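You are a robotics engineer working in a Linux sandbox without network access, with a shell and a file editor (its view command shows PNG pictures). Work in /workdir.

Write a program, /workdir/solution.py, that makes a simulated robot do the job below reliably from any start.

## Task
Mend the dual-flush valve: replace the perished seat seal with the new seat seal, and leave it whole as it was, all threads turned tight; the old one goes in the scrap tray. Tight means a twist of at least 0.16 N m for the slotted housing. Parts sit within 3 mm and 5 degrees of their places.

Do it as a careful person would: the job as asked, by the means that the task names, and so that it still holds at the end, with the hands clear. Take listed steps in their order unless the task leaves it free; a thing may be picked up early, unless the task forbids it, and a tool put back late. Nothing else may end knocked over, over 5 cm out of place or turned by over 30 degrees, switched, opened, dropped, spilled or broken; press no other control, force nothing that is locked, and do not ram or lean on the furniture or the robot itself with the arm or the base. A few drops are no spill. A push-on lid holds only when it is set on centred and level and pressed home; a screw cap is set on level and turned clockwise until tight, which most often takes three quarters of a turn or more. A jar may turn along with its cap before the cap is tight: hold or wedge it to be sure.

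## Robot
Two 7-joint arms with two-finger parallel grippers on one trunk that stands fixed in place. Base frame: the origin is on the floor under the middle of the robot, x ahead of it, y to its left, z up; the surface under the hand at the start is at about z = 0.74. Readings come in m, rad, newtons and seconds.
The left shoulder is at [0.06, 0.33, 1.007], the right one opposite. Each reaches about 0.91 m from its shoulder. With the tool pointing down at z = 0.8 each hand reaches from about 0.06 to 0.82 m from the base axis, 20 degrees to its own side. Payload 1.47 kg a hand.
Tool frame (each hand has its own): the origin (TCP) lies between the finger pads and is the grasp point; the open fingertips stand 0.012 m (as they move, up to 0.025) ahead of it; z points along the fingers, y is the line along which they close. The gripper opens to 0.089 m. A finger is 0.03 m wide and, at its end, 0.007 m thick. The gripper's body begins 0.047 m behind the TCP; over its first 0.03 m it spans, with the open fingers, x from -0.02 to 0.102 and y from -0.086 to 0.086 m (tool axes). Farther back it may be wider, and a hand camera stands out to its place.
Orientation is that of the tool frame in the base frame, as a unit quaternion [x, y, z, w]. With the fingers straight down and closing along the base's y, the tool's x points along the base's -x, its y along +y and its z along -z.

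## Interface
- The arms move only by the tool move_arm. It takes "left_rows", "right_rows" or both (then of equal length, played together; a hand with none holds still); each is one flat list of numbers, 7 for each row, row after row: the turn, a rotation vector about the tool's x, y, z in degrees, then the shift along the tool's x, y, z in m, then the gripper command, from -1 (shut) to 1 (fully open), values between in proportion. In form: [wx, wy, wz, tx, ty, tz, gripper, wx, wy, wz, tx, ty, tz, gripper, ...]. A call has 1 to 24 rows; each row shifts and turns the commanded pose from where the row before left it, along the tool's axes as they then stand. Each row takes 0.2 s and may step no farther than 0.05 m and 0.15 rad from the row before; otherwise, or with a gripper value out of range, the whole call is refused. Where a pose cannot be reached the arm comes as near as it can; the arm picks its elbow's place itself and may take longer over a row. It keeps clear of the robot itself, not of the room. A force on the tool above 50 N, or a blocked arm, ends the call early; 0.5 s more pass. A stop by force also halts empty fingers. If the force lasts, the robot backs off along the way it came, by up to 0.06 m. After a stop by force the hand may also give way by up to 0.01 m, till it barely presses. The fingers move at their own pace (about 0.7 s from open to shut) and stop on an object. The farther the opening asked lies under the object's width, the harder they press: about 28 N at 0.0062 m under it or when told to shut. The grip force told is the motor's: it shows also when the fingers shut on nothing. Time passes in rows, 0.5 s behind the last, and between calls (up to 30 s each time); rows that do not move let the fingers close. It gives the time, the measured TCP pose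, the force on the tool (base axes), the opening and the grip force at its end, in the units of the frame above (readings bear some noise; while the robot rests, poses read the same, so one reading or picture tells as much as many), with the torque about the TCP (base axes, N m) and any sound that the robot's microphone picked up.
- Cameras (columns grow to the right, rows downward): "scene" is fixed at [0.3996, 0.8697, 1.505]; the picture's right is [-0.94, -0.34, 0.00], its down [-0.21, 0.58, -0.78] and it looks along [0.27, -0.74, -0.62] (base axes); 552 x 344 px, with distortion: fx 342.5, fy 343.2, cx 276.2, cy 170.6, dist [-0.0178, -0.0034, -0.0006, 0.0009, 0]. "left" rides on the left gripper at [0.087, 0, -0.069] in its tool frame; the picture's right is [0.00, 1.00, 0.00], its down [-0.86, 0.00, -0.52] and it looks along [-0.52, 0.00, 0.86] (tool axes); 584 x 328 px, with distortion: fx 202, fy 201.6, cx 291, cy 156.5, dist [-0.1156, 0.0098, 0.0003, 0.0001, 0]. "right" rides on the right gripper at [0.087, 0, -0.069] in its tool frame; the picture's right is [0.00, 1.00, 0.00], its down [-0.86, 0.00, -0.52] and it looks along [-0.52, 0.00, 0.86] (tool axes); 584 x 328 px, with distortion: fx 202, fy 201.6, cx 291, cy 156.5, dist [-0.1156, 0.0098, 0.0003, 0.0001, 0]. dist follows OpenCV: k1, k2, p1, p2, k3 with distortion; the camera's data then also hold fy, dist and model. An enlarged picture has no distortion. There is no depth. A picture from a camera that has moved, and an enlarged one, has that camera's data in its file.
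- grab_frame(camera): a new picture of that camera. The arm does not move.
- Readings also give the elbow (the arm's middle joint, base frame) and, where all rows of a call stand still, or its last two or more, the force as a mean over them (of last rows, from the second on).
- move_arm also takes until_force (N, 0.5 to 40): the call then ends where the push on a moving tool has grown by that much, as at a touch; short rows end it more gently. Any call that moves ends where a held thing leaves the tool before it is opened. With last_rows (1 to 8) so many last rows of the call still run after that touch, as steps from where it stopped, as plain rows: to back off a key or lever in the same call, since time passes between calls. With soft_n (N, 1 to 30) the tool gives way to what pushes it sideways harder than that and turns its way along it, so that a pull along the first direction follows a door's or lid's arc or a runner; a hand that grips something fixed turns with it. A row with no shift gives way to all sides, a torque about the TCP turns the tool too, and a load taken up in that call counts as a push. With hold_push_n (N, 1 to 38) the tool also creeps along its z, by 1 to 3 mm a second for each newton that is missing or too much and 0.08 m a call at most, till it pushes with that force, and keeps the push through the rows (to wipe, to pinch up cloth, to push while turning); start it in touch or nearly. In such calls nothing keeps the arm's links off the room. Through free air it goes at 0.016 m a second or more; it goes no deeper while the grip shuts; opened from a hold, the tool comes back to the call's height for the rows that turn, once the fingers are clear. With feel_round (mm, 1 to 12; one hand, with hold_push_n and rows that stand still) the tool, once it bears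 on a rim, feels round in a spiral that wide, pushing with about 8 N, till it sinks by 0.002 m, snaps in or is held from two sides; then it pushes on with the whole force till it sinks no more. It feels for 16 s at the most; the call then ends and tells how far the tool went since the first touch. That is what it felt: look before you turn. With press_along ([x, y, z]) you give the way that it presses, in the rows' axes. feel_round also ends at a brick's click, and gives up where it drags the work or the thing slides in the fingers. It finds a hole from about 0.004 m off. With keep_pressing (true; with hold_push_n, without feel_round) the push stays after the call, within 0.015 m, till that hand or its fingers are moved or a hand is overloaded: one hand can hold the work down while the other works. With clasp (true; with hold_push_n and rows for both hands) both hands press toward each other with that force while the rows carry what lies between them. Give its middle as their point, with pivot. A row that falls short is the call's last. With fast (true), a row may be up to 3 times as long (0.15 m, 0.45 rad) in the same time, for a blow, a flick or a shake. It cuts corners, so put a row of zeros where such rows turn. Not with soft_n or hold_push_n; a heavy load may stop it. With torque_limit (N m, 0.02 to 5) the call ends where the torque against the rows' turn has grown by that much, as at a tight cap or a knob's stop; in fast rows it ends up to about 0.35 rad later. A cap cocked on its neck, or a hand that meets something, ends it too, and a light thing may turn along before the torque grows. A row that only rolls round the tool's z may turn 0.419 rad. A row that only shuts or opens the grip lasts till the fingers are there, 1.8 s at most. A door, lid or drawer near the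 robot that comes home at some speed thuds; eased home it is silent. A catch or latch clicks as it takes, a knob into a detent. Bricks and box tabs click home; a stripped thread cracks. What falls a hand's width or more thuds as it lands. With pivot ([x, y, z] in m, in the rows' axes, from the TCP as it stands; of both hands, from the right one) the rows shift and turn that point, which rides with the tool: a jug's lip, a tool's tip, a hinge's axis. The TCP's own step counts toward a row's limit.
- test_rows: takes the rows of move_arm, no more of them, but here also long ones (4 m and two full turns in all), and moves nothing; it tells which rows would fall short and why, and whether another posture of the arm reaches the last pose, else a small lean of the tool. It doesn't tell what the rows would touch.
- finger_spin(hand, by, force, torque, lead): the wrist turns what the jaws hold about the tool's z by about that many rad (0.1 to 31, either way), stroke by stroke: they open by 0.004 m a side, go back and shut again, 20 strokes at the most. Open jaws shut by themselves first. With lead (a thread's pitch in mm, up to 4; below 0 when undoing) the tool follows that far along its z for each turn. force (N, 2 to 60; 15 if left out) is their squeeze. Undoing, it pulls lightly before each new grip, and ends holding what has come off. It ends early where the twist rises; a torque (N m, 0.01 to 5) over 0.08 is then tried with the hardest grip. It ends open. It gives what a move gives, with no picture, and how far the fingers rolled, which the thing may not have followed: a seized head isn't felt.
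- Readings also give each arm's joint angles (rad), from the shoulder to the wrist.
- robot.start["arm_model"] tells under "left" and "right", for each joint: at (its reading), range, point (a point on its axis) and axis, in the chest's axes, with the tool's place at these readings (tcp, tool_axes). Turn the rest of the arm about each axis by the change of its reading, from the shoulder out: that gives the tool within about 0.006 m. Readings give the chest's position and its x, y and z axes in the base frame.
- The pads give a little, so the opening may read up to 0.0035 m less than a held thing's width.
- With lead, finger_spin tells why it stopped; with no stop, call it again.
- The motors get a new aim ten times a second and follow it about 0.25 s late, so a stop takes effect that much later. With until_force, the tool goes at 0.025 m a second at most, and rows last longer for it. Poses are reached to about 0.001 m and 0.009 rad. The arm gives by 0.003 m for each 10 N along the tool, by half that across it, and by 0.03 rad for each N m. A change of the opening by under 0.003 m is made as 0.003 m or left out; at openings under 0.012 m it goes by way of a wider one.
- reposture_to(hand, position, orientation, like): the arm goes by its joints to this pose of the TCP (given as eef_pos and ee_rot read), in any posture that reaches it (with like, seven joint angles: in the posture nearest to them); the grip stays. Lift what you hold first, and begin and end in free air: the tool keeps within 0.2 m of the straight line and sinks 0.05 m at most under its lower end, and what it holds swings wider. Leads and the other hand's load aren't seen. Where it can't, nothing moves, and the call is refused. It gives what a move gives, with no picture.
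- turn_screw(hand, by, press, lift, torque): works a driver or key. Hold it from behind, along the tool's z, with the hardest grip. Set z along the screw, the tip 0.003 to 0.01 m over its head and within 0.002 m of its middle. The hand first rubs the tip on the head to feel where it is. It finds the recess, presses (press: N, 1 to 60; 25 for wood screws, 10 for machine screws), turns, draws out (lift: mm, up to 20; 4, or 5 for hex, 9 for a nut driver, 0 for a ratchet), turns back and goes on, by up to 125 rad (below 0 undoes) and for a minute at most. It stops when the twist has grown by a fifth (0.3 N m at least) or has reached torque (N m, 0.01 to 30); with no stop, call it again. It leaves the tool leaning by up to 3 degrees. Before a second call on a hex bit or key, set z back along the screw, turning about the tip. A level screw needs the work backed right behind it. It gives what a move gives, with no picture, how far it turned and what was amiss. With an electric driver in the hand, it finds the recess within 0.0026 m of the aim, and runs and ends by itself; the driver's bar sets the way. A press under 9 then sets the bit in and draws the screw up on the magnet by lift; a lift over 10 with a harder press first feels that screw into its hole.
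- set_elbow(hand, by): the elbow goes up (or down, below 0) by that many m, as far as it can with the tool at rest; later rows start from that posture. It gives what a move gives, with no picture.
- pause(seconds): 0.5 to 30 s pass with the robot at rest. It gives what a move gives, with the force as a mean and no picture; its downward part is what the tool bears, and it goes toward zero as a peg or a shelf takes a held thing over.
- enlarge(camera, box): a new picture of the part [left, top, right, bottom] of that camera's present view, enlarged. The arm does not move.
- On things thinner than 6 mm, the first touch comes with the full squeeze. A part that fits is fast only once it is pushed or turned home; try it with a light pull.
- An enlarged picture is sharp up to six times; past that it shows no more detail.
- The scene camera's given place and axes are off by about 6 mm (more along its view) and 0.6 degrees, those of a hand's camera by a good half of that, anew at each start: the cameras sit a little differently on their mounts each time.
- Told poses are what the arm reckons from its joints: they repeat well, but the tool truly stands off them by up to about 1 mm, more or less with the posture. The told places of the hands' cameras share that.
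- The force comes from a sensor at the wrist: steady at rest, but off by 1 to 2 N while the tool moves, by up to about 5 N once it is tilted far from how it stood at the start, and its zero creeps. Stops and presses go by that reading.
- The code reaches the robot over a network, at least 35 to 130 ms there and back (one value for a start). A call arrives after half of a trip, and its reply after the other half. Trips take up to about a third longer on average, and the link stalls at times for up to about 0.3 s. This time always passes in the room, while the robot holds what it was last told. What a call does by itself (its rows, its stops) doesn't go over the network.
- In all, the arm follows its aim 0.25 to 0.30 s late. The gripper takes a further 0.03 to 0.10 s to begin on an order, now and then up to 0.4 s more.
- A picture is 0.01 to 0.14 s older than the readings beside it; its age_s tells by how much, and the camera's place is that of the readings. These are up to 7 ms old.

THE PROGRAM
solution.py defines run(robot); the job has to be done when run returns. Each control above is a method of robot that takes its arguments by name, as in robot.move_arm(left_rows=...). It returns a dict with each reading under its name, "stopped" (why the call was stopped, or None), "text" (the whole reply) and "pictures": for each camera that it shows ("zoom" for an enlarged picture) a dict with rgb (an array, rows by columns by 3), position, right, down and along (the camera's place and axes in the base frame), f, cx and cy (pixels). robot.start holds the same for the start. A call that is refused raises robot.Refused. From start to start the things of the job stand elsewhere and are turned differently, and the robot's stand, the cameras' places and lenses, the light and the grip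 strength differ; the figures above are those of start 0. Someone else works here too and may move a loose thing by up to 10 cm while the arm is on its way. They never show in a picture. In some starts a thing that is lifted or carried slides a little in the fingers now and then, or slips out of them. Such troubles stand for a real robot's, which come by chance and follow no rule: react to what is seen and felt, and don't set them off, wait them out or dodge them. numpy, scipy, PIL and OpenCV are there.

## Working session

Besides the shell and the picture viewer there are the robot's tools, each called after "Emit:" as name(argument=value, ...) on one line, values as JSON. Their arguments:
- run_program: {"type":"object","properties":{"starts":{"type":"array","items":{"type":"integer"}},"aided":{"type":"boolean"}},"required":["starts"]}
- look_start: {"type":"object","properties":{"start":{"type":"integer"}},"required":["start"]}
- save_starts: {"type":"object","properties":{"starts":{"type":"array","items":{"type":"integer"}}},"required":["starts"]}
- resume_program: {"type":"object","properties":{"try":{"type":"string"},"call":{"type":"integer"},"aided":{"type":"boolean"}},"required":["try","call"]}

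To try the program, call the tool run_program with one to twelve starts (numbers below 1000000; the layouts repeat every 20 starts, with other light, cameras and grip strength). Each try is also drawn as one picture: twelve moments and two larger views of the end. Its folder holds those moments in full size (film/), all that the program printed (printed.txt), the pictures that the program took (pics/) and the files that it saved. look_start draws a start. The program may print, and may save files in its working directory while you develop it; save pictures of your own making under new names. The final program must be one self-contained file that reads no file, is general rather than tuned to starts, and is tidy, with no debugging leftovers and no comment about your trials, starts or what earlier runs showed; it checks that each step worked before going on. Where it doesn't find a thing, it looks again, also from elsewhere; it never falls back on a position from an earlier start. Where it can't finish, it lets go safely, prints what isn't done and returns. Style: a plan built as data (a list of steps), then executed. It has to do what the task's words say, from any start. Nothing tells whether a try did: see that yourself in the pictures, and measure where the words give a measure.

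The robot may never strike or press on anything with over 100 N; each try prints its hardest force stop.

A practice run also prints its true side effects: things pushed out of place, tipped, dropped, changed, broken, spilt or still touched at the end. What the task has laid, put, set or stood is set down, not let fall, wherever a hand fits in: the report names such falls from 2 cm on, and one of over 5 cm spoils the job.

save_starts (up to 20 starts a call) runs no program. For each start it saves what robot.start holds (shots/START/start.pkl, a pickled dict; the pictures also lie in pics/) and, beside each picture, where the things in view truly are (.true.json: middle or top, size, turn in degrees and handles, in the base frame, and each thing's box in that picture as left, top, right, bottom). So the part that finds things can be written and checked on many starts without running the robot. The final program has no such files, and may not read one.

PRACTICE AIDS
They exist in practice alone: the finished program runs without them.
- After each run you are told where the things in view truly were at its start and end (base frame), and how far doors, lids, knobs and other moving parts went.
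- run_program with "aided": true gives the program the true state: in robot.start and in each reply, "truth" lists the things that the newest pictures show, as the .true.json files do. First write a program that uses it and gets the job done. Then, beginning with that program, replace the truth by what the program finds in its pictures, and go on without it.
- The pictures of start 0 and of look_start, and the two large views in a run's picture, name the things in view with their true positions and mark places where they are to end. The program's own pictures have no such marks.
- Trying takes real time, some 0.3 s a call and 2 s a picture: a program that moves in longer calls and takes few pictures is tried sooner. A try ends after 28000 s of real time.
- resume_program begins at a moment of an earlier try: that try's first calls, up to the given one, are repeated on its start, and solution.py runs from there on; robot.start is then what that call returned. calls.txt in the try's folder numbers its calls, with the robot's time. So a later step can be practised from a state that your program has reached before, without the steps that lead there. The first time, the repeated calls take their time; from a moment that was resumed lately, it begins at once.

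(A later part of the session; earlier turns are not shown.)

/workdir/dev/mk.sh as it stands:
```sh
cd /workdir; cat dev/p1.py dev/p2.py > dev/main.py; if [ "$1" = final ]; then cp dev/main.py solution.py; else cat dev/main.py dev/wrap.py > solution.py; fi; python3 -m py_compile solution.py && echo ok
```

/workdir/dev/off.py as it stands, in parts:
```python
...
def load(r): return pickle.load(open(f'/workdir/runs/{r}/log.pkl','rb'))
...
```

```bash
cd /workdir; cat > dev/mont.py <<'E'
import sys,glob,cv2,numpy as np
run=sys.argv[1]; a,b=map(int,sys.argv[2:4]); cols=int(sys.argv[4]) if len(sys.argv)>4 else 4
F=[f for f in sorted(glob.glob(f'runs/{run}/pics/*.png')) if a<=int(f.split('/')[-1].split('_')[0])<=b]
W=1600//cols; H=W*9//16; T=[]
for f in F:
    im=cv2.resize(cv2.imread(f),(W,H),interpolation=cv2.INTER_AREA); cv2.putText(im,f.split('/')[-1][:-4],(4,16),0,0.55,(0,255,255),2); T.append(im)
while len(T)%cols: T.append(np.zeros((H,W,3),np.uint8))
cv2.imwrite('m.png',np.vstack([np.hstack(T[i:i+cols]) for i in range(0,len(T),cols)]))
E
python3 dev/mont.py 064_start202 256 400 4; sed -n 215,275p runs/064_start202/calls.txt | tr '\n' ';'
```

```text
215 332.8 s move_arm;216 332.9 s test_rows;217 336.1 s move_arm;218 336.2 s enlarge;219 337.1 s move_arm;220 337.2 s test_rows;221 337.3 s test_rows;222 340.4 s move_arm;223 340.5 s test_rows;224 342.5 s move_arm;225 342.7 s enlarge;226 342.9 s enlarge;227 343.8 s test_rows;228 347.2 s move_arm;229 349.7 s move_arm;230 354.0 s move_arm;231 354.1 s enlarge;232 355.0 s move_arm;233 357.3 s move_arm;234 358.5 s move_arm;235 359.6 s move_arm;236 360.4 s move_arm;237 362.5 s pause;238 363.9 s pause;239 365.1 s move_arm;240 366.8 s move_arm;241 366.9 s test_rows;242 368.3 s move_arm;243 369.2 s move_arm;244 369.3 s test_rows;245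 369.4 s test_rows;246 371.8 s move_arm;247 371.9 s test_rows;248 375.0 s move_arm;249 375.1 s enlarge;250 376.1 s move_arm;251 376.1 s test_rows;252 376.2 s test_rows;253 379.3 s move_arm;254 379.4 s test_rows;255 381.4 s move_arm;256 381.5 s enlarge;257 381.7 s enlarge;258 382.8 s test_rows;259 386.4 s move_arm;260 388.1 s move_arm;261 392.3 s move_arm;262 392.5 s enlarge;263 393.4 s move_arm;264 395.5 s move_arm;265 396.5 s move_arm;266 397.8 s move_arm;267 399.4 s move_arm;268 401.5 s pause;269 402.9 s pause;270 404.2 s move_arm;271 405.8 s move_arm;272 405.9 s test_rows;273 407.4 s move_arm;274 408.2 s move_arm;275 408.3 s test_rows;
```

View /workdir/m.png

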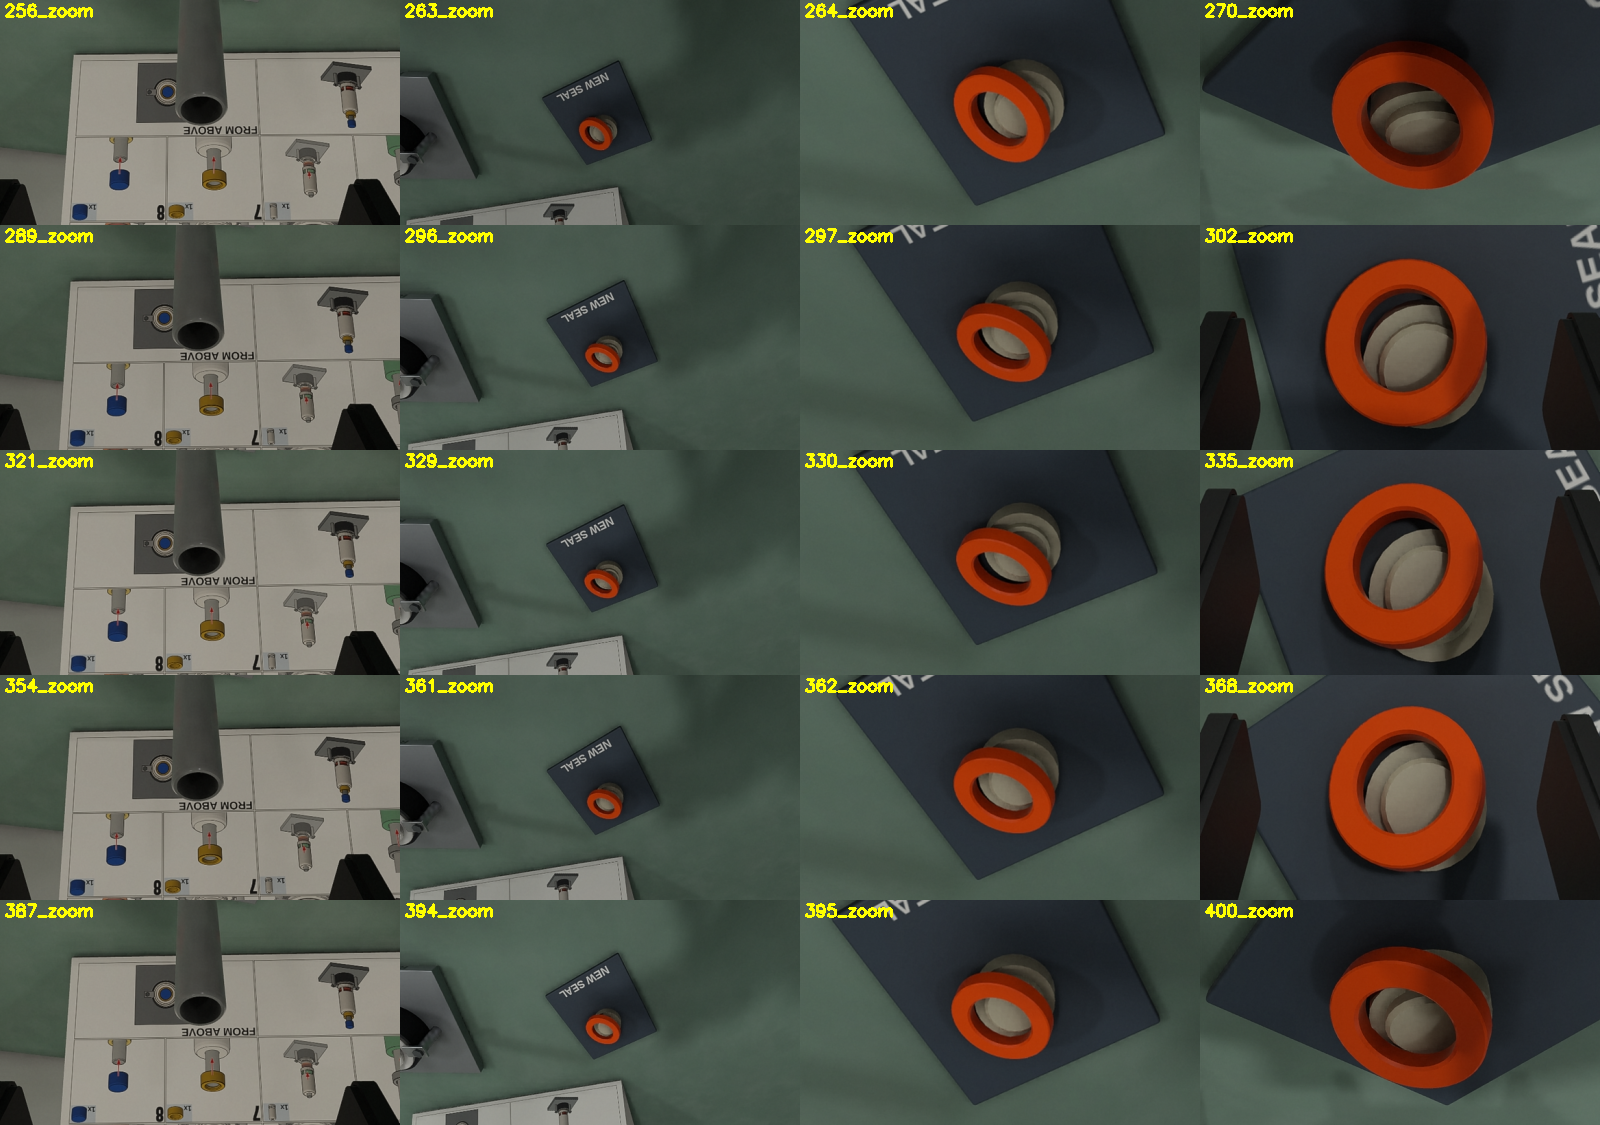

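```bash
cd /workdir; python3 dev/mont.py 064_start202 214 256 4; cp m.png m1.png; ls runs/064_start205/pics | grep png | tr '\n' ' '; sed -n 185,215p runs/064_start202/calls.txt | tr '\n' ';'
```

```text
000_left.png 000_right.png 000_scene.png 010_zoom.png 013_left.png 018_zoom.png 020_zoom.png 032_zoom.png 041_zoom.png 053_zoom.png 062_zoom.png 113_zoom.png 122_zoom.png 134_zoom.png 142_zoom.png 158_zoom.png 166_zoom.png 178_zoom.png 186_zoom.png 201_zoom.png 204_left.png 217_left.png 218_zoom.png 221_zoom.png 225_zoom.png 226_zoom.png 231_zoom.png 246_zoom.png 249_zoom.png 250_zoom.png 256_zoom.png 273_zoom.png 276_zoom.png 277_zoom.png 282_zoom.png 299_zoom.png 300_zoom.png 305_zoom.png 311_zoom.png 316_zoom.png 327_zoom.png 331_zoom.png 332_zoom.png 337_zoom.png 343_zoom.png 348_zoom.png 358_zoom.png 363_zoom.png 364_zoom.png 369_zoom.png 376_zoom.png 379_zoom.png 380_zoom.png 386_zoom.png 392_zoom.png 396_zoom.png 408_zoom.png 416_zoom.png 417_zoom.png 422_zoom.png 429_zoom.png 433_zoom.png 443_zoom.png 447_zoom.png 448_zoom.png 454_zoom.png 460_zoom.png 464_zoom.png 512_zoom.png 513_zoom.png 518_zoom.png 524_zoom.png 528_zoom.png 538_zoom.png 542_zoom.png 543_zoom.png 548_zoom.png 554_zoom.png 558_zoom.png 574_zoom.png 185 295.5 s move_arm;186 295.6 s enlarge;187 295.8 s enlarge;188 298.0 s move_arm;189 300.8 s reposture_to;190 301.6 s move_arm;191 302.5 s move_arm;192 302.6 s enlarge;193 302.8 s test_rows;194 306.1 s move_arm;195 307.9 s move_arm;196 312.5 s move_arm;197 312.6 s enlarge;198 313.6 s move_arm;199 316.5 s move_arm;200 317.6 s move_arm;201 318.8 s move_arm;202 320.2 s move_arm;203 320.3 s enlarge;204 320.6 s test_rows;205 321.2 s move_arm;206 323.3 s pause;207 324.7 s pause;208 325.7 s move_arm;209 327.4 s move_arm;210 327.5 s test_rows;211 329.1 s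 move_arm;212 329.9 s move_arm;213 330.0 s test_rows;214 330.1 s test_rows;215 332.8 s move_arm;
```

View /workdir/m1.png

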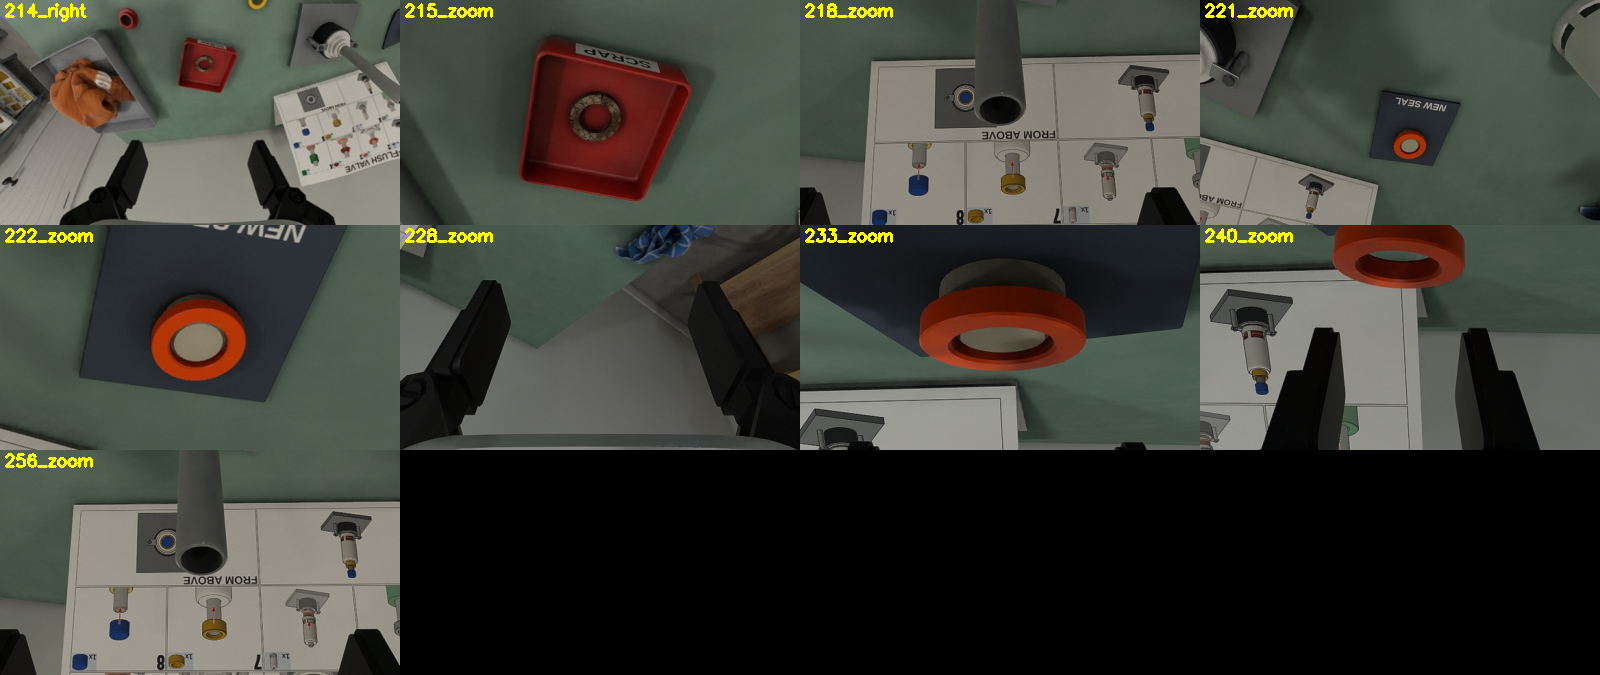

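```bash
cd /workdir; sh dev/mk.sh; python3 dev/mont.py 064_start205 221 330 4; grep -l "" runs/0[3-6]*/printed.txt | wc -l; grep -H "new seal" runs/0[3-6]*/printed.txt | cut -c1-170 | grep -v "Not done" | tail -60
```

```text
ok
241
runs/030_start35/printed.txt:Trouble while trying to fit the new seal: the fingers missed the new seat seal
runs/030_start35/printed.txt:Trouble while trying to fit the new seal: the new seat seal isn't where it seemed to be
runs/030_start35/printed.txt:Trouble while trying to fit the new seal: the new seat seal isn't where it seemed to be
runs/030_start35/printed.txt:Trouble while trying to fit the new seal: the new seat seal isn't where it seemed to be
runs/030_start35/printed.txt:Trouble while trying to fit the new seal: the new seat seal isn't where it seemed to be
runs/030_start35/printed.txt:Trouble while trying to fit the new seal: the new seat seal isn't where it seemed to be
runs/030_start35/printed.txt:Trouble while trying to fit the new seal: the new seat seal isn't where it seemed to be
runs/031_start6/printed.txt:Trouble while trying to fit the new seal: the new seat seal isn't where it seemed to be
runs/031_start6/printed.txt:Trouble while trying to fit the new seal: the new seat seal isn't where it seemed to be
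runs/031_start6/printed.txt:Trouble while trying to fit the new seal: the new seat seal isn't where it seemed to be
runs/031_start6/printed.txt:Trouble while trying to fit the new seal: the new seat seal isn't where it seemed to be
runs/031_start6/printed.txt:Trouble while trying to fit the new seal: the new seat seal isn't where it seemed to be
runs/031_start6/printed.txt:Trouble while trying to fit the new seal: the new seat seal isn't where it seemed to be
runs/031_start6/printed.txt:Trouble while trying to fit the new seal: the new seat seal isn't where it seemed to be
runs/032_start43/printed.txt:Trouble while trying to fit the new seal: the new seat seal catches on its way down
runs/032_start43/printed.txt:Trouble while trying to fit the new seal: the fingers missed the new seat seal
runs/032_start43/printed.txt:Trouble while trying to fit the new seal: the new seat seal is nowhere to be seen
runs/032_start43/printed.txt:Trouble while trying to fit the new seal: the new seat seal is nowhere to be seen
runs/032_start43/printed.txt:Trouble while trying to fit the new seal: the new seat seal is nowhere to be seen
runs/032_start43/printed.txt:Trouble while trying to fit the new seal: the new seat seal is nowhere to be seen
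runs/033_start56/printed.txt:Trouble while trying to fit the new seal: the new seat seal isn't down on its seat
runs/037_start74/printed.txt:Trouble while trying to fit the new seal: the new seat seal isn't down on its seat
runs/039_start10/printed.txt:Trouble while trying to fit the new seal: dropped on purpose
runs/039_start10/printed.txt:Trouble while trying to fit the new seal: the new seat seal catches on its way down
runs/039_start11/printed.txt:Trouble while trying to fit the new seal: stopped in row 5 (left hand): the held thing left the tool; the commanded pose is now the measured 
runs/039_start13/printed.txt:Trouble while trying to fit the new seal: dropped on purpose
runs/039_start13/printed.txt:Trouble while trying to fit the new seal: the new seat seal isn't down on its seat
runs/039_start15/printed.txt:Trouble while trying to fit the new seal: dropped on purpose
runs/039_start15/printed.txt:Trouble while trying to fit the new seal: the new seat seal catches on its way down
runs/043_start87/printed.txt:Trouble while trying to fit the new seal: the new seat seal has left the fingers
runs/044_start98/printed.txt:Trouble while trying to fit the new seal: dropped on purpose
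runs/048_start107/printed.txt:Trouble while trying to fit the new seal: stopped in row 1 (left hand): the held thing left the tool; the commanded pose is now the measured
runs/048_start107/printed.txt:Trouble while trying to fit the new seal: something is in the hand's way
runs/048_start111/printed.txt:Trouble while trying to fit the new seal: stopped in row 3 (left hand): the held thing left the tool; the commanded pose is now the measured
runs/048_start111/printed.txt:Trouble while trying to fit the new seal: something is in the hand's way
runs/052_start128/printed.txt:Trouble while trying to fit the new seal: dropped on purpose
runs/052_start128/printed.txt:Trouble while trying to fit the new seal: the fingers missed the new seat seal
runs/055_start144/printed.txt:Trouble while trying to fit the new seal: dropped on purpose
runs/055_start144/printed.txt:Trouble while trying to fit the new seal: the hand can't get at the place of the new seat seal
runs/055_start149/printed.txt:Trouble while trying to fit the new seal: dropped on purpose
runs/055_start149/printed.txt:Trouble while trying to fit the new seal: the fingers missed the new seat seal
runs/055_start151/printed.txt:Trouble while trying to fit the new seal: the new seat seal has left the fingers
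runs/064_start202/printed.txt:Trouble while trying to fit the new seal: stopped in row 1 (left hand): the held thing left the tool; the commanded pose is now the measured
runs/064_start202/printed.txt:Trouble while trying to fit the new seal: stopped in row 1 (left hand): the held thing left the tool; the commanded pose is now the measured
runs/064_start202/printed.txt:Trouble while trying to fit the new seal: stopped in row 1 (left hand): the held thing left the tool; the commanded pose is now the measured
runs/064_start202/printed.txt:Trouble while trying to fit the new seal: the fingers have caught more than the new seat seal
runs/064_start202/printed.txt:Trouble while trying to fit the new seal: the fingers have caught more than the new seat seal
runs/064_start202/printed.txt:Trouble while trying to fit the new seal: stopped in row 1 (left hand): the held thing left the tool; the commanded pose is now the measured
runs/064_start202/printed.txt:Trouble while trying to fit the new seal: stopped in row 1 (left hand): the held thing left the tool; the commanded pose is now the measured
runs/064_start202/printed.txt:Trouble while trying to fit the new seal: the fingers have caught more than the new seat seal
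runs/064_start205/printed.txt:Trouble while trying to fit the new seal: stopped in row 1 (left hand): the held thing left the tool; the commanded pose is now the measured
runs/064_start205/printed.txt:Trouble while trying to fit the new seal: stopped in row 1 (left hand): the held thing left the tool; the commanded pose is now the measured
```

View /workdir/m.png

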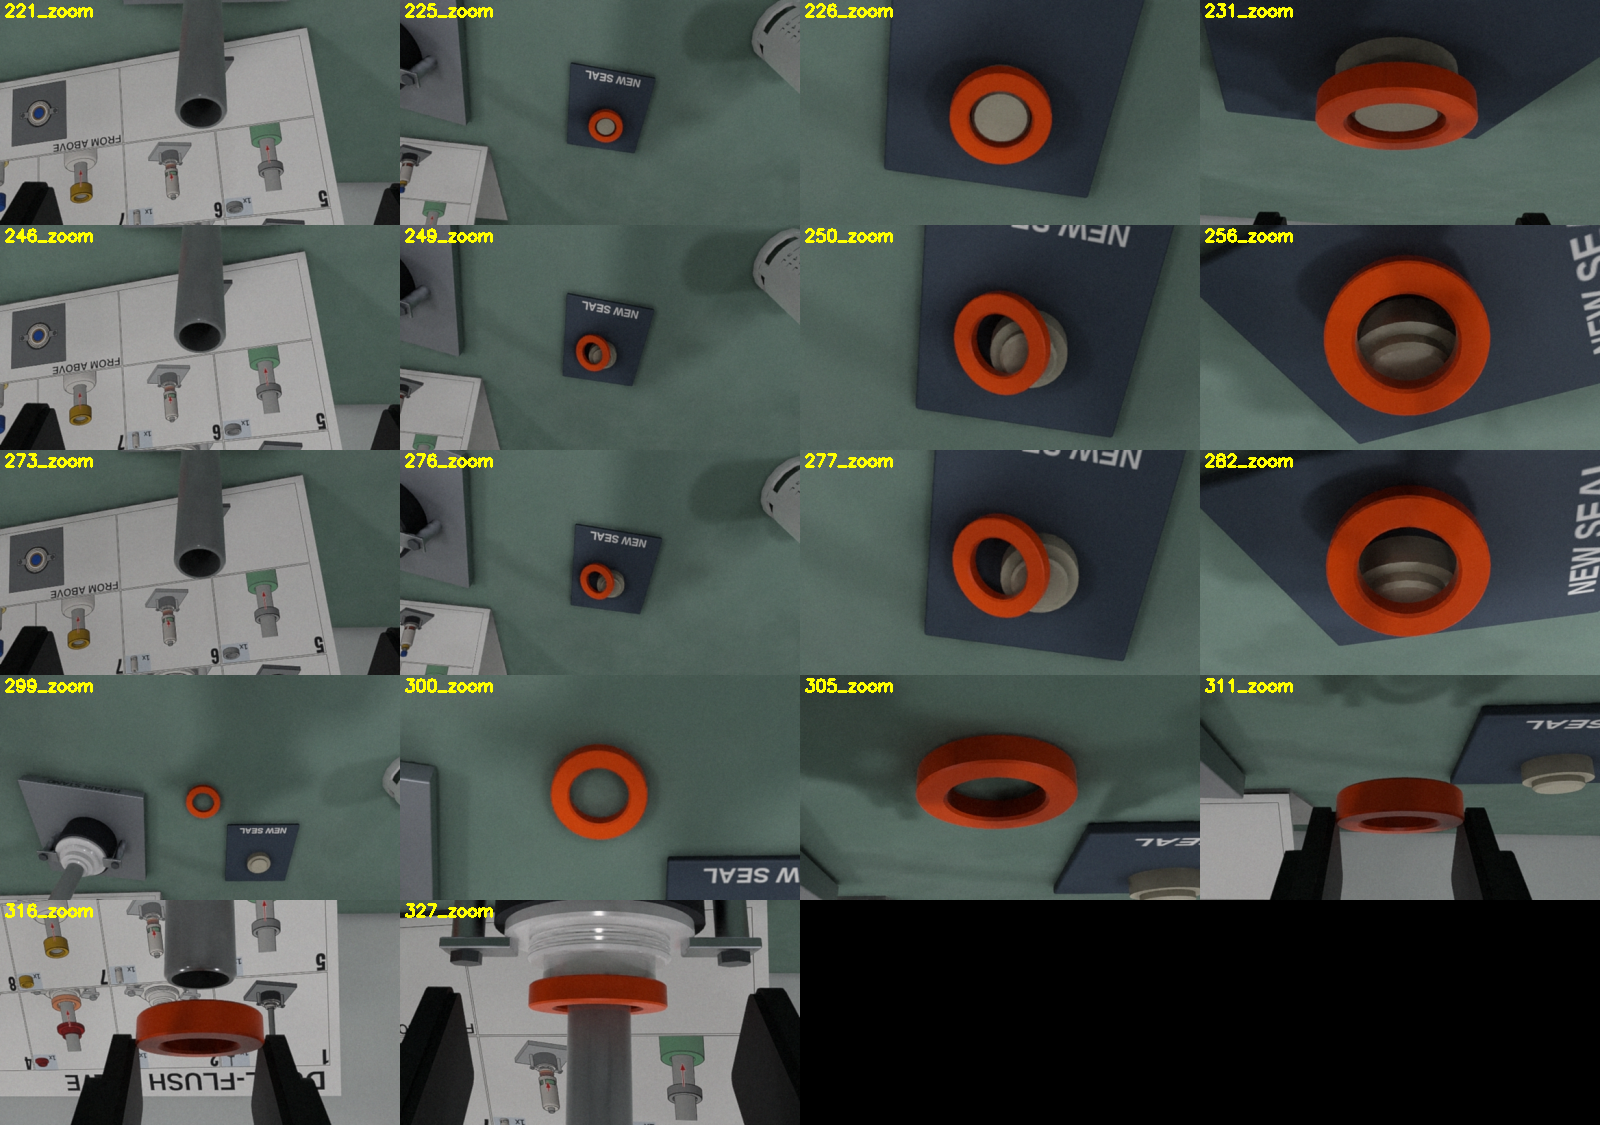

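Emit:
run_program(starts=[202,205,211], aided=true)

```text
start 202: the program ran to its end; ended at 764 s after 490 calls; force stops 0; side effects: none; picture: runs/065_start202/film.png
truly, at the start (base frame, m): new seat seal middle [0.599, 0.245, 0.76], turned -64.0 degrees; stop collar middle [0.61, -0.04, 0.934], turned -90.0 degrees; slotted housing middle [0.61, -0.04, 0.865], turned -90.0 degrees; top cap middle [0.61, -0.04, 0.974], turned -90.0 degrees; perished seat seal middle [0.61, -0.04, 0.825], turned -90.0 degrees; scrap top [0.649, -0.351, 0.744], turned -115.0 degrees
truly, at the end (base frame, m): new seat seal middle [0.61, -0.04, 0.825], turned -91.0 degrees; stop collar middle [0.61, -0.039, 0.934], turned -90.0 degrees; slotted housing middle [0.61, -0.04, 0.865], turned -61.0 degrees; top cap middle [0.61, -0.04, 0.974], turned -90.0 degrees; perished seat seal middle [0.643, -0.35, 0.748], turned -120.0 degrees; scrap top [0.649, -0.351, 0.744], turned -115.0 degrees
Trouble while trying to fit the float: the half-flush float doesn't sit right in the fingers
Trouble while trying to fit the float: the half-flush float isn't where it seemed to be
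The valve is mended.

start 205: the program ran to its end; ended at 681 s after 449 calls; force stops 0; side effects: none; picture: runs/065_start205/film.png
truly, at the start (base frame, m): new seat seal middle [0.623, 0.428, 0.76], turned -80.0 degrees; stop collar middle [0.61, 0.16, 0.934], turned -90.0 degrees; slotted housing middle [0.61, 0.16, 0.865], turned -90.0 degrees; top cap middle [0.61, 0.16, 0.974], turned -90.0 degrees; scrap top [0.593, -0.108, 0.744], turned -75.0 degrees
truly, at the end (base frame, m): new seat seal middle [0.61, 0.16, 0.825], turned -106.0 degrees; lift disc middle [0.61, 0.16, 0.837], turned -83.0 degrees; half-flush float middle [0.61, 0.16, 0.865], turned -90.0 degrees; stop collar middle [0.611, 0.16, 0.934], turned -89.0 degrees; slotted housing middle [0.61, 0.16, 0.865], turned -67.0 degrees; top cap middle [0.61, 0.16, 0.974], turned -90.0 degrees; perished seat seal middle [0.59, -0.104, 0.748], turned -119.0 degrees; scrap top [0.594, -0.108, 0.744], turned -75.0 degrees
The valve is mended.

start 211: the program ran to its end; ended at 701 s after 441 calls; force stops 0; side effects: none; picture: runs/065_start211/film.png
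truly, at the start (base frame, m): new seat seal middle [0.625, 0.311, 0.76], turned -71.0 degrees; stop collar middle [0.61, 0.06, 0.934], turned -90.0 degrees; slotted housing middle [0.61, 0.06, 0.865], turned -90.0 degrees; top cap middle [0.61, 0.06, 0.974], turned -90.0 degrees; scrap top [0.628, -0.193, 0.744], turned -88.0 degrees
truly, at the end (base frame, m): new seat seal middle [0.609, 0.06, 0.825], turned -93.0 degrees; lift disc middle [0.611, 0.061, 0.837], turned -89.0 degrees; half-flush float middle [0.61, 0.06, 0.865], turned -88.0 degrees; stop collar middle [0.61, 0.06, 0.934], turned -90.0 degrees; slotted housing middle [0.61, 0.06, 0.865], turned -74.0 degrees; top cap middle [0.61, 0.06, 0.974], turned -88.0 degrees; perished seat seal middle [0.623, -0.197, 0.748], turned -113.0 degrees; scrap top [0.629, -0.193, 0.744], turned -88.0 degrees
The valve is mended.
```

```bash
cd /workdir; cat > dev/ns.py <<'E'
import pickle,glob,sys,numpy as np
for f in sorted(glob.glob('runs/0[4-9]*/calls.pkl')):
    run=f.split('/')[1]
    if int(run[:3])<int(sys.argv[1]): continue
    try: C=pickle.load(open(f,'rb'))
    except Exception: continue
    C=[c for c in C if c[1]=='fit the new seal' and 't' in c[3] and c[0] in('move_arm','pause')]
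    for i,c in enumerate(C):
        r=c[3]; s=[s for s in('left','right') if r[s+'_gripper_force']>0.45 and 0.02<r[s+'_finger_gap']<0.055]
        if s:
            s=s[0]; out=[]
            for d in C[i:i+4]:
                q=d[3]; out.append(f"dt{q['t']-r['t']:.1f} z{(q[s+'_eef_pos'][2]-r[s+'_eef_pos'][2])*1e3:.0f} g{q[s+'_finger_gap']*1e3:.1f} f{q[s+'_gripper_force']:.1f}"+(' LEFT' if 'left the tool' in (q.get('stopped') or '') else ''))
            print(run[:14].ljust(14),s[0],f"{r[s+'_eef_pos'][2]:.4f}",' | '.join(out)); break
E
timeout 500 python3 dev/ns.py 40 > /tmp/ns.txt; wc -l /tmp/ns.txt; tail -70 /tmp/ns.txt; grep -c LEFT /tmp/ns.txt; grep LEFT /tmp/ns.txt
```

```text
90 /tmp/ns.txt
045_start12    l 0.7775 dt0.0 z0 g47.1 f26.0 | dt0.8 z48 g36.3 f4.9 | dt2.5 z268 g35.7 f6.0 | dt4.8 z267 g35.7 f5.5
045_start13    l 0.7791 dt0.0 z0 g47.3 f27.9 | dt1.6 z46 g36.1 f5.4 | dt4.1 z268 g36.1 f5.4 | dt6.4 z266 g36.1 f5.1
045_start15    r 0.7780 dt0.0 z0 g47.5 f27.9 | dt1.6 z46 g36.5 f5.4 | dt4.1 z269 g36.5 f5.9 | dt6.9 z268 g36.5 f5.5
045_start16    r 0.7780 dt0.0 z0 g47.3 f27.3 | dt1.4 z49 g35.2 f6.1 | dt4.0 z266 g35.2 f5.8 | dt7.1 z268 g35.2 f5.3
045_start17    l 0.7788 dt0.0 z0 g48.1 f24.6 | dt0.9 z49 g36.7 f4.9 | dt2.8 z267 g36.7 f5.3 | dt5.2 z267 g36.7 f4.7
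045_start18    l 0.7775 dt0.0 z0 g47.6 f26.0 | dt0.9 z50 g36.4 f5.2 | dt3.5 z267 g35.6 f5.6 | dt5.9 z268 g35.6 f5.6
045_start92    l 0.7778 dt0.0 z0 g47.3 f28.1 | dt0.9 z48 g36.4 f5.2 | dt2.9 z267 g36.0 f5.1 | dt5.3 z267 g36.0 f4.6
045_start93    l 0.7777 dt0.0 z0 g47.1 f28.0 | dt1.6 z48 g36.0 f4.9 | dt4.1 z269 g36.0 f5.0 | dt6.4 z268 g36.0 f5.0
045_start95    r 0.7777 dt0.0 z0 g47.9 f28.1 | dt1.4 z49 g35.7 f5.4 | dt3.4 z266 g35.7 f5.5 | dt5.5 z268 g35.7 f5.7
045_start96    l 0.7778 dt0.0 z0 g47.5 f27.8 | dt0.9 z50 g36.5 f5.6 | dt4.0 z266 g36.5 f5.0 | dt6.4 z266 g36.5 f5.6
045_start97    l 0.7774 dt0.0 z0 g48.0 f24.2 | dt0.8 z48 g36.8 f4.7 | dt2.5 z269 g36.8 f4.9 | dt5.0 z269 g36.8 f5.6
045_start99    r 0.7784 dt0.0 z0 g46.8 f22.7 | dt1.6 z47 g36.4 f4.6 | dt3.7 z266 g36.4 f5.3 | dt6.3 z268 g36.4 f4.7
046_start100   l 0.7774 dt0.0 z0 g48.0 f27.8 | dt0.8 z48 g36.8 f5.5 | dt2.7 z269 g36.4 f5.1 | dt4.9 z269 g36.4 f5.4
046_start11    l 0.7784 dt0.0 z0 g47.7 f27.4 | dt0.9 z49 g36.9 f4.4 | dt2.7 z267 g36.9 f5.2 | dt5.0 z269 g36.9 f5.3
046_start13    l 0.7784 dt0.0 z0 g47.3 f27.7 | dt1.6 z48 g36.1 f4.8 | dt3.5 z267 g36.1 f5.1 | dt6.6 z268 g36.1 f5.1
046_start18    l 0.7783 dt0.0 z0 g48.0 f25.9 | dt0.9 z49 g36.4 f5.7 | dt2.7 z267 g35.6 f5.7 | dt5.0 z267 g35.6 f5.7
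046_start31    l 0.7774 dt0.0 z0 g47.6 f27.9 | dt1.5 z49 g35.2 f6.4 | dt4.2 z268 g35.2 f6.1 | dt6.4 z268 g35.2 f6.1
046_start33    l 0.7767 dt0.0 z0 g47.2 f27.5 | dt1.1 z50 g36.0 f5.6 | dt3.9 z267 g36.0 f4.6 | dt7.1 z268 g36.0 f4.7
046_start38    l 0.7769 dt0.0 z0 g46.7 f28.1 | dt0.8 z49 g36.4 f5.7 | dt2.4 z268 g36.4 f4.9 | dt4.8 z267 g36.4 f5.3
046_start53    l 0.7777 dt0.0 z0 g47.2 f28.3 | dt1.7 z47 g36.0 f4.9 | dt4.3 z268 g36.0 f4.7 | dt7.4 z268 g36.0 f4.9
046_start67    l 0.7776 dt0.0 z0 g47.2 f22.9 | dt0.8 z49 g36.4 f4.9 | dt2.5 z267 g36.0 f5.2 | dt4.7 z269 g36.0 f4.7
046_start7     l 0.7776 dt0.0 z0 g47.3 f27.8 | dt0.9 z48 g36.7 f5.0 | dt3.5 z267 g36.3 f4.3 | dt6.7 z268 g36.3 f4.6
046_start73    l 0.7763 dt0.0 z0 g47.3 f21.6 | dt0.9 z50 g36.5 f4.6 | dt3.4 z267 g36.0 f5.5 | dt6.4 z269 g36.0 f5.2
046_start97    l 0.7768 dt0.0 z0 g47.7 f24.1 | dt0.9 z50 g35.8 f4.8 | dt2.8 z267 g36.8 f5.5 | dt5.8 z268 g36.5 f4.8
048_start107   l 0.7789 dt0.0 z0 g47.3 f26.3 | dt1.6 z49 g34.5 f0.1 LEFT | dt4.2 z49 g34.5 f0.1 | dt6.4 z49 g34.5 f0.1
048_start110   r 0.7766 dt0.0 z0 g47.6 f27.8 | dt1.6 z47 g36.4 f4.8 | dt3.4 z267 g36.4 f5.1 | dt6.5 z272 g36.4 f4.9
048_start111   l 0.7774 dt0.0 z0 g47.6 f28.0 | dt1.4 z49 g36.0 f4.8 | dt3.1 z159 g35.3 f0.1 LEFT | dt5.7 z159 g35.3 f0.0
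048_start112   l 0.7783 dt0.0 z0 g47.2 f27.6 | dt1.6 z48 g36.0 f4.9 | dt4.2 z267 g36.0 f5.2 | dt6.9 z268 g36.0 f5.1
048_start113   l 0.7779 dt0.0 z0 g47.4 f25.7 | dt0.9 z49 g35.9 f5.1 | dt2.9 z267 g35.9 f5.2 | dt5.2 z265 g35.9 f5.2
052_start120   l 0.7773 dt0.0 z0 g47.9 f28.1 | dt1.6 z48 g36.4 f5.8 | dt4.0 z268 g36.4 f5.2 | dt6.2 z268 g36.4 f5.7
052_start121   r 0.7779 dt0.0 z0 g47.9 f27.6 | dt1.6 z47 g36.5 f5.4 | dt4.2 z270 g36.5 f5.1 | dt6.4 z267 g36.5 f5.7
052_start124   r 0.7776 dt0.0 z0 g47.4 f23.7 | dt1.3 z49 g35.5 f6.2 | dt3.2 z267 g35.5 f5.5 | dt5.5 z267 g35.5 f5.5
052_start125   l 0.7772 dt0.0 z0 g47.6 f27.5 | dt0.9 z50 g36.0 f6.5 | dt2.8 z268 g36.0 f6.2 | dt4.8 z267 g36.0 f6.0
052_start126   r 0.7778 dt0.0 z0 g47.2 f22.9 | dt0.8 z49 g36.4 f5.2 | dt2.5 z267 g35.6 f5.1 | dt4.5 z267 g35.6 f5.3
052_start128   l 0.7777 dt0.0 z0 g47.6 f25.2 | dt1.8 z47 g36.4 f4.8 | dt4.3 z269 g36.4 f4.6 | dt6.7 z269 g36.4 f4.4
052_start129   l 0.7772 dt0.0 z0 g47.7 f28.2 | dt0.8 z49 g36.8 f5.2 | dt2.8 z268 g36.5 f5.1 | dt5.2 z268 g36.5 f5.6
055_start143   l 0.7775 dt0.0 z0 g47.6 f28.1 | dt0.8 z48 g36.4 f5.6 | dt2.8 z269 g36.4 f5.4 | dt5.1 z267 g36.4 f5.7
055_start144   r 0.7772 dt0.0 z0 g47.1 f27.8 | dt1.6 z47 g36.1 f5.3 | dt4.0 z268 g36.1 f5.3 | dt5.6 z269 g36.1 f5.1
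055_start145   l 0.7779 dt0.0 z0 g47.5 f23.0 | dt1.0 z49 g36.4 f5.0 | dt2.7 z268 g36.0 f5.2 | dt4.2 z267 g36.0 f4.6
055_start146   r 0.7790 dt0.0 z0 g47.3 f28.0 | dt1.7 z47 g36.0 f4.8 | dt4.3 z268 g36.0 f5.1 | dt5.9 z269 g36.0 f4.5
055_start147   l 0.7781 dt0.0 z0 g47.2 f19.7 | dt1.7 z47 g36.4 f5.7 | dt4.2 z268 g36.4 f5.1 | dt6.6 z267 g36.4 f4.8
055_start148   l 0.7779 dt0.0 z0 g47.6 f26.3 | dt0.8 z48 g36.0 f5.3 | dt2.8 z267 g36.0 f5.3 | dt4.1 z327 g36.0 f5.5
055_start149   l 0.7782 dt0.0 z0 g48.1 f27.7 | dt0.9 z48 g36.7 f5.9 | dt3.0 z268 g36.5 f5.5 | dt4.7 z268 g36.5 f4.9
055_start150   r 0.7785 dt0.0 z0 g48.0 f28.4 | dt0.7 z46 g36.5 f5.9 | dt2.6 z269 g36.5 f5.0 | dt4.8 z267 g36.5 f5.5
055_start151   l 0.7777 dt0.0 z0 g47.6 f27.7 | dt1.4 z48 g35.3 f0.1 | dt4.2 z49 g36.1 f5.3 | dt6.4 z49 g36.1 f5.5
055_start152   l 0.7786 dt0.0 z0 g47.4 f26.1 | dt0.9 z48 g36.3 f5.0 | dt3.5 z268 g35.9 f4.8 | dt5.9 z268 g35.9 f5.5
055_start153   l 0.7770 dt0.0 z0 g47.3 f27.9 | dt1.6 z48 g36.4 f5.3 | dt4.1 z268 g36.4 f4.9 | dt6.6 z267 g36.4 f5.2
056_start155   r 0.7783 dt0.0 z0 g47.6 f28.1 | dt1.7 z47 g36.4 f5.6 | dt4.4 z268 g36.4 f5.6 | dt7.5 z269 g36.4 f4.9
056_start156   r 0.7765 dt0.0 z0 g47.3 f28.1 | dt1.6 z48 g36.3 f5.6 | dt4.2 z269 g36.3 f5.4 | dt6.5 z268 g36.3 f4.6
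056_start157   l 0.7783 dt0.0 z0 g47.6 f22.9 | dt0.8 z47 g36.8 f5.0 | dt2.6 z267 g36.0 f5.2 | dt5.7 z268 g36.0 f5.4
056_start158   l 0.7783 dt0.0 z0 g47.6 f28.0 | dt0.8 z49 g36.4 f5.5 | dt2.7 z268 g36.4 f5.3 | dt5.3 z266 g36.4 f5.6
056_start159   r 0.7774 dt0.0 z0 g47.2 f23.2 | dt1.7 z47 g36.7 f4.6 | dt4.1 z269 g36.7 f4.2 | dt6.4 z267 g36.7 f4.2
062_start1024  r 0.7777 dt0.0 z0 g46.9 f28.2 | dt1.6 z47 g36.0 f5.0 | dt4.3 z269 g36.0 f4.6 | dt6.9 z269 g36.0 f5.1
062_start1031  l 0.7778 dt0.0 z0 g47.5 f27.9 | dt0.9 z49 g36.0 f6.1 | dt2.7 z267 g36.0 f6.2 | dt4.8 z269 g36.0 f5.6
062_start1045  l 0.7769 dt0.0 z0 g47.5 f25.9 | dt0.8 z50 g37.0 f5.3 | dt2.7 z268 g36.3 f5.6 | dt4.8 z270 g36.3 f5.3
062_start1047  l 0.7772 dt0.0 z0 g47.2 f28.1 | dt0.8 z49 g36.8 f4.6 | dt2.5 z267 g36.4 f4.4 | dt4.8 z267 g36.4 f4.8
062_start1084  r 0.7775 dt0.0 z0 g47.3 f23.0 | dt0.8 z48 g36.4 f4.4 | dt2.8 z269 g36.0 f5.3 | dt5.0 z269 g36.0 f4.9
062_start12    l 0.7779 dt0.0 z0 g47.1 f26.2 | dt0.8 z49 g36.3 f4.6 | dt2.5 z266 g36.0 f4.9 | dt4.8 z267 g36.0 f5.0
062_start154   l 0.7778 dt0.0 z0 g48.0 f28.3 | dt1.6 z48 g36.4 f5.8 | dt3.3 z267 g36.4 f5.2 | dt5.5 z269 g36.4 f4.8
062_start18    l 0.7782 dt0.0 z0 g47.6 f25.8 | dt1.3 z49 g36.8 f6.3 | dt3.1 z267 g36.0 f5.3 | dt5.5 z267 g36.0 f5.9
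062_start6     r 0.7774 dt0.0 z0 g47.2 f25.7 | dt0.9 z49 g36.0 f7.5 | dt2.6 z266 g35.6 f5.9 | dt4.8 z267 g35.6 f5.3
063_start1006  r 0.7779 dt0.0 z0 g47.1 f20.5 | dt0.8 z48 g36.3 f4.8 | dt5.1 z255 g36.3 f5.0 | dt6.6 z238 g36.3 f5.1
063_start1012  l 0.7776 dt0.0 z0 g47.3 f21.1 | dt1.1 z49 g36.3 f4.6 | dt5.7 z254 g36.3 f4.8 | dt6.9 z240 g36.3 f5.4
063_start1013  l 0.7775 dt0.0 z0 g47.4 f25.1 | dt0.8 z48 g36.3 f5.6 | dt5.3 z255 g35.5 f5.5 | dt6.5 z240 g35.5 f5.2
063_start1058  l 0.7785 dt0.0 z0 g47.7 f27.4 | dt1.6 z46 g36.5 f4.9 | dt6.7 z255 g36.5 f5.3 | dt8.2 z240 g36.5 f5.2
063_start1075  r 0.7783 dt0.0 z0 g48.0 f27.7 | dt1.7 z46 g36.4 f5.1 | dt6.8 z254 g36.4 f4.7 | dt8.2 z238 g36.4 f5.6
063_start1083  l 0.7762 dt0.0 z0 g47.5 f27.4 | dt0.9 z49 g36.4 f5.5 | dt5.4 z254 g36.4 f5.2 | dt6.7 z239 g36.4 f5.7
065_start202   l 0.7783 dt0.0 z0 g48.0 f27.6 | dt1.4 z49 g35.7 f6.5 | dt5.5 z252 g35.7 f6.1 | dt6.8 z237 g35.7 f5.5
065_start205   l 0.7779 dt0.0 z0 g47.5 f22.9 | dt0.9 z50 g36.1 f6.7 | dt5.2 z250 g36.1 f5.7 | dt6.4 z238 g36.1 f5.6
065_start211   l 0.7757 dt0.0 z0 g47.6 f23.2 | dt1.7 z49 g36.5 f5.4 | dt6.6 z255 g36.5 f5.5 | dt7.8 z241 g36.5 f5.6
2
048_start107   l 0.7789 dt0.0 z0 g47.3 f26.3 | dt1.6 z49 g34.5 f0.1 LEFT | dt4.2 z49 g34.5 f0.1 | dt6.4 z49 g34.5 f0.1
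048_start111   l 0.7774 dt0.0 z0 g47.6 f28.0 | dt1.4 z49 g36.0 f4.8 | dt3.1 z159 g35.3 f0.1 LEFT | dt5.7 z159 g35.3 f0.0
```

```bash
cd /workdir; ls dev | tr '\n' ' '; echo; cat dev/mkz.sh; cat dev/z3.py; cat dev/mkd.sh; cat dev/mkr.* 2>/dev/null | head -30; grep -l _RESUME dev/*.py dev/*.sh; python3 - <<'E'
import json,glob
f=sorted(glob.glob('/workdir/shots/*/pics/*scene*.true.json'))[0]
for t in json.load(open(f)) if isinstance(json.load(open(f)),list) else json.load(open(f)).get('things',[]): print(t)
E
```

```text
br.pkl br.py br2.py br3.py br4.py br5.py br6.py cache.pkl cache.py calls.py cl.py collect.py e1.py e10.py e11.py e2.py e3.py e4.py e5.py e6.py e7.py e8.py e9.py ep.py ex1.pkl ex1.py ex2.py final_v1.py final_v2.py fixt.py fl.py g1.py gc.pkl jo.py joints.py lib.py lm.py logmont.py main.py mk.sh mkd.sh mkr.py mkx.py mkz.sh mont.py moved.py ns.py off.py p1.py p1_v1.py p1_v10.py p1_v2.py p1_v3.py p1_v5.py p1_v6.py p1_v7.py p1_v8.py p1_v9.py p2.py p2_v1.py p2_v10.py p2_v2.py p2_v3.py p2_v4.py p2_v5.py p2_v6.py p2_v7.py p2_v8.py p2_v9.py rs.pkl rs.py rs2.py seat.py sl.py slides.py snap.py snd.py st.py sub.py t1.py t10.py t11.py t12.py t13.py t14.py t15.py t2.py t3.py t4.py t5.py t6.py t7.py t8.py t9.py tr.py v1.py v2.py v3.py v4.py v5.py v6.py v7.py v8.py vis.py wb1.py wb2.py wb3.py wrap.py x1.py x10.py x11.py x2.py x3.py x4.py x5.py x6.py x7.py x8.py x9.py xh.py y1.py z1.py z2.py z3.py 
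cd /workdir; cat dev/p1.py dev/p2.py dev/wrap.py > solution.py; echo "$2" >> solution.py; cat dev/$1 >> solution.py; python3 -m py_compile solution.py && echo ok

# ---- hide the parked parts from the planner so that parts are set on them
_RNG=np.random.default_rng(); _park=Job.park; _hid=[]
def _p(job,part):
    hide=[p for p in job.lying if p not in (NEW_SEAL,HOUSING,OLD_SEAL,part) and p not in _hid][-1:] if part is not HOUSING or _RNG.random()<0.5 else []
    _hid.extend(hide); saved={p:job.lying.pop(p) for p in hide}; job.crowded=[]
    print('  HIDE',[p.name for p in hide])
    try: _park(job,part)
    finally:
        job.lying.update(saved); print('  CROWDED',len(job.crowded))
PLAN=[(s[0],_p,*s[2:]) if s[1] is _park else s for s in PLAN]
cd /workdir; cat dev/p1.py dev/p2.py dev/wrap.py > solution.py; echo "_P=$1" >> solution.py; cat dev/x7.py >> solution.py; python3 -m py_compile solution.py && echo ok
import pickle,base64,zlib,sys
S=pickle.load(open(f'/workdir/runs/{sys.argv[1]}/states.pkl','rb')); s=[x for x in S if sys.argv[2] in x['title']][0]
for a in s['arms'].values(): a['frame']=dict(a['frame'],rgb=a['frame']['rgb']*0)
R=lambda f:open('/workdir/dev/'+f).read()
open('/workdir/solution.py','w').write(R('p1.py')+R('p2.py')+'\n_RESUME=%r\n'%base64.b64encode(zlib.compress(pickle.dumps(s)))+R('wrap.py')+(R(sys.argv[3]) if len(sys.argv)>3 else ''))
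print(s['title'],'call',s['call'])
dev/mkr.py
dev/wrap.py
{'name': 'new seat seal', 'centre': [0.623, 0.455, 0.76], 'size': [0.048, 0.048, 0.008], 'yaw': -83.0, 'tilt': 0, 'foot_top_z': [0.756, 0.764], 'box': [237, 286, 257, 306]}
{'name': 'stop collar', 'centre': [0.61, 0.16, 0.934], 'size': [0.038, 0.038, 0.018], 'yaw': -90.0, 'tilt': 0, 'foot_top_z': [0.925, 0.943], 'box': [286, 163, 300, 176]}
{'name': 'slotted housing', 'centre': [0.61, 0.16, 0.865], 'size': [0.059, 0.059, 0.12], 'yaw': -90.0, 'tilt': 0, 'foot_top_z': [0.805, 0.925], 'box': [281, 168, 304, 211]}
{'name': 'top cap', 'centre': [0.61, 0.16, 0.974], 'size': [0.031, 0.031, 0.022], 'yaw': -90.0, 'tilt': 0, 'foot_top_z': [0.963, 0.985], 'box': [288, 151, 299, 164]}
{'name': 'perished seat seal', 'centre': [0.61, 0.16, 0.825], 'size': [0.048, 0.048, 0.008], 'yaw': -90.0, 'tilt': 0, 'foot_top_z': [0.821, 0.829], 'box': [284, 200, 300, 205]}
{'name': 'scrap', 'top': [0.612, -0.101, 0.744], 'size': [0.124, 0.124], 'yaw': -57.0}
```

```bash
cd /workdir; python3 - <<'E'
import cv2,numpy as np
P='runs/064_start20'
F=[P+'2/pics/270_zoom.png',P+'2/pics/264_zoom.png',P+'5/pics/311_zoom.png',P+'5/pics/250_zoom.png']
T=[cv2.resize(cv2.imread(f),(800,450),interpolation=cv2.INTER_CUBIC) for f in F]
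T=[np.clip(t*1.5,0,255).astype(np.uint8) for t in T]
cv2.imwrite('m.png',np.vstack([np.hstack(T[:2]),np.hstack(T[2:])]))
E
cat runs/064_start202/pics/270_zoom.json; cat dev/x7.py
```

```text
{"position": [0.5676, 0.1298, 0.8356], "right": [-0.9471, 0.3209, -0.0026], "down": [0.1424, 0.4274, 0.8929], "along": [0.2877, 0.8452, -0.4505], "f": 652.3, "cx": 299.0, "cy": 241.8, "age_s": 0.136}
# ---- deliberate drops
_RNG=np.random.default_rng(); _DONE=set(); _P=globals().get('_P',1.0)
_arr=Job.arrive
def _drop(job,position,axes):
    arm=job.arm
    if job.held and _S['step'] not in _DONE:
        _DONE.add(_S['step'])
        if _RNG.random()<_P:
            job.rise(); goal=job.above(position); f=_RNG.uniform(0.3,0.7)
            rows=arm.rows([(goal,axes)],FAST); n=max(1,int(f*len(rows)))
            if arm.reaches((goal,axes)):
                arm.play(rows[:n]); mode=_RNG.integers(3)
                if mode==2 and job.held is not HOUSING and _RNG.random()<0.6:
                    ax=arm.axes@spin([0,math.radians(_RNG.uniform(30,80)),0])
                    if ax[2,0]<arm.axes[2,0]: ax=arm.axes@(arm.axes.T@ax).T
                    if arm.reaches((arm.position+0.05*UP,ax)): arm.move((arm.position+0.05*UP,ax))
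                    rows=[[0]*6]*(n+3)
                arm.opening=job.held.opening
                try: arm.play(rows[n:n+3] if mode else [[0]*6]*3)
                except Mishap: pass
                print('  DROP mode',mode)
                raise Mishap('dropped on purpose')
    return _arr(job,position,axes)
Job.arrive=_drop
```

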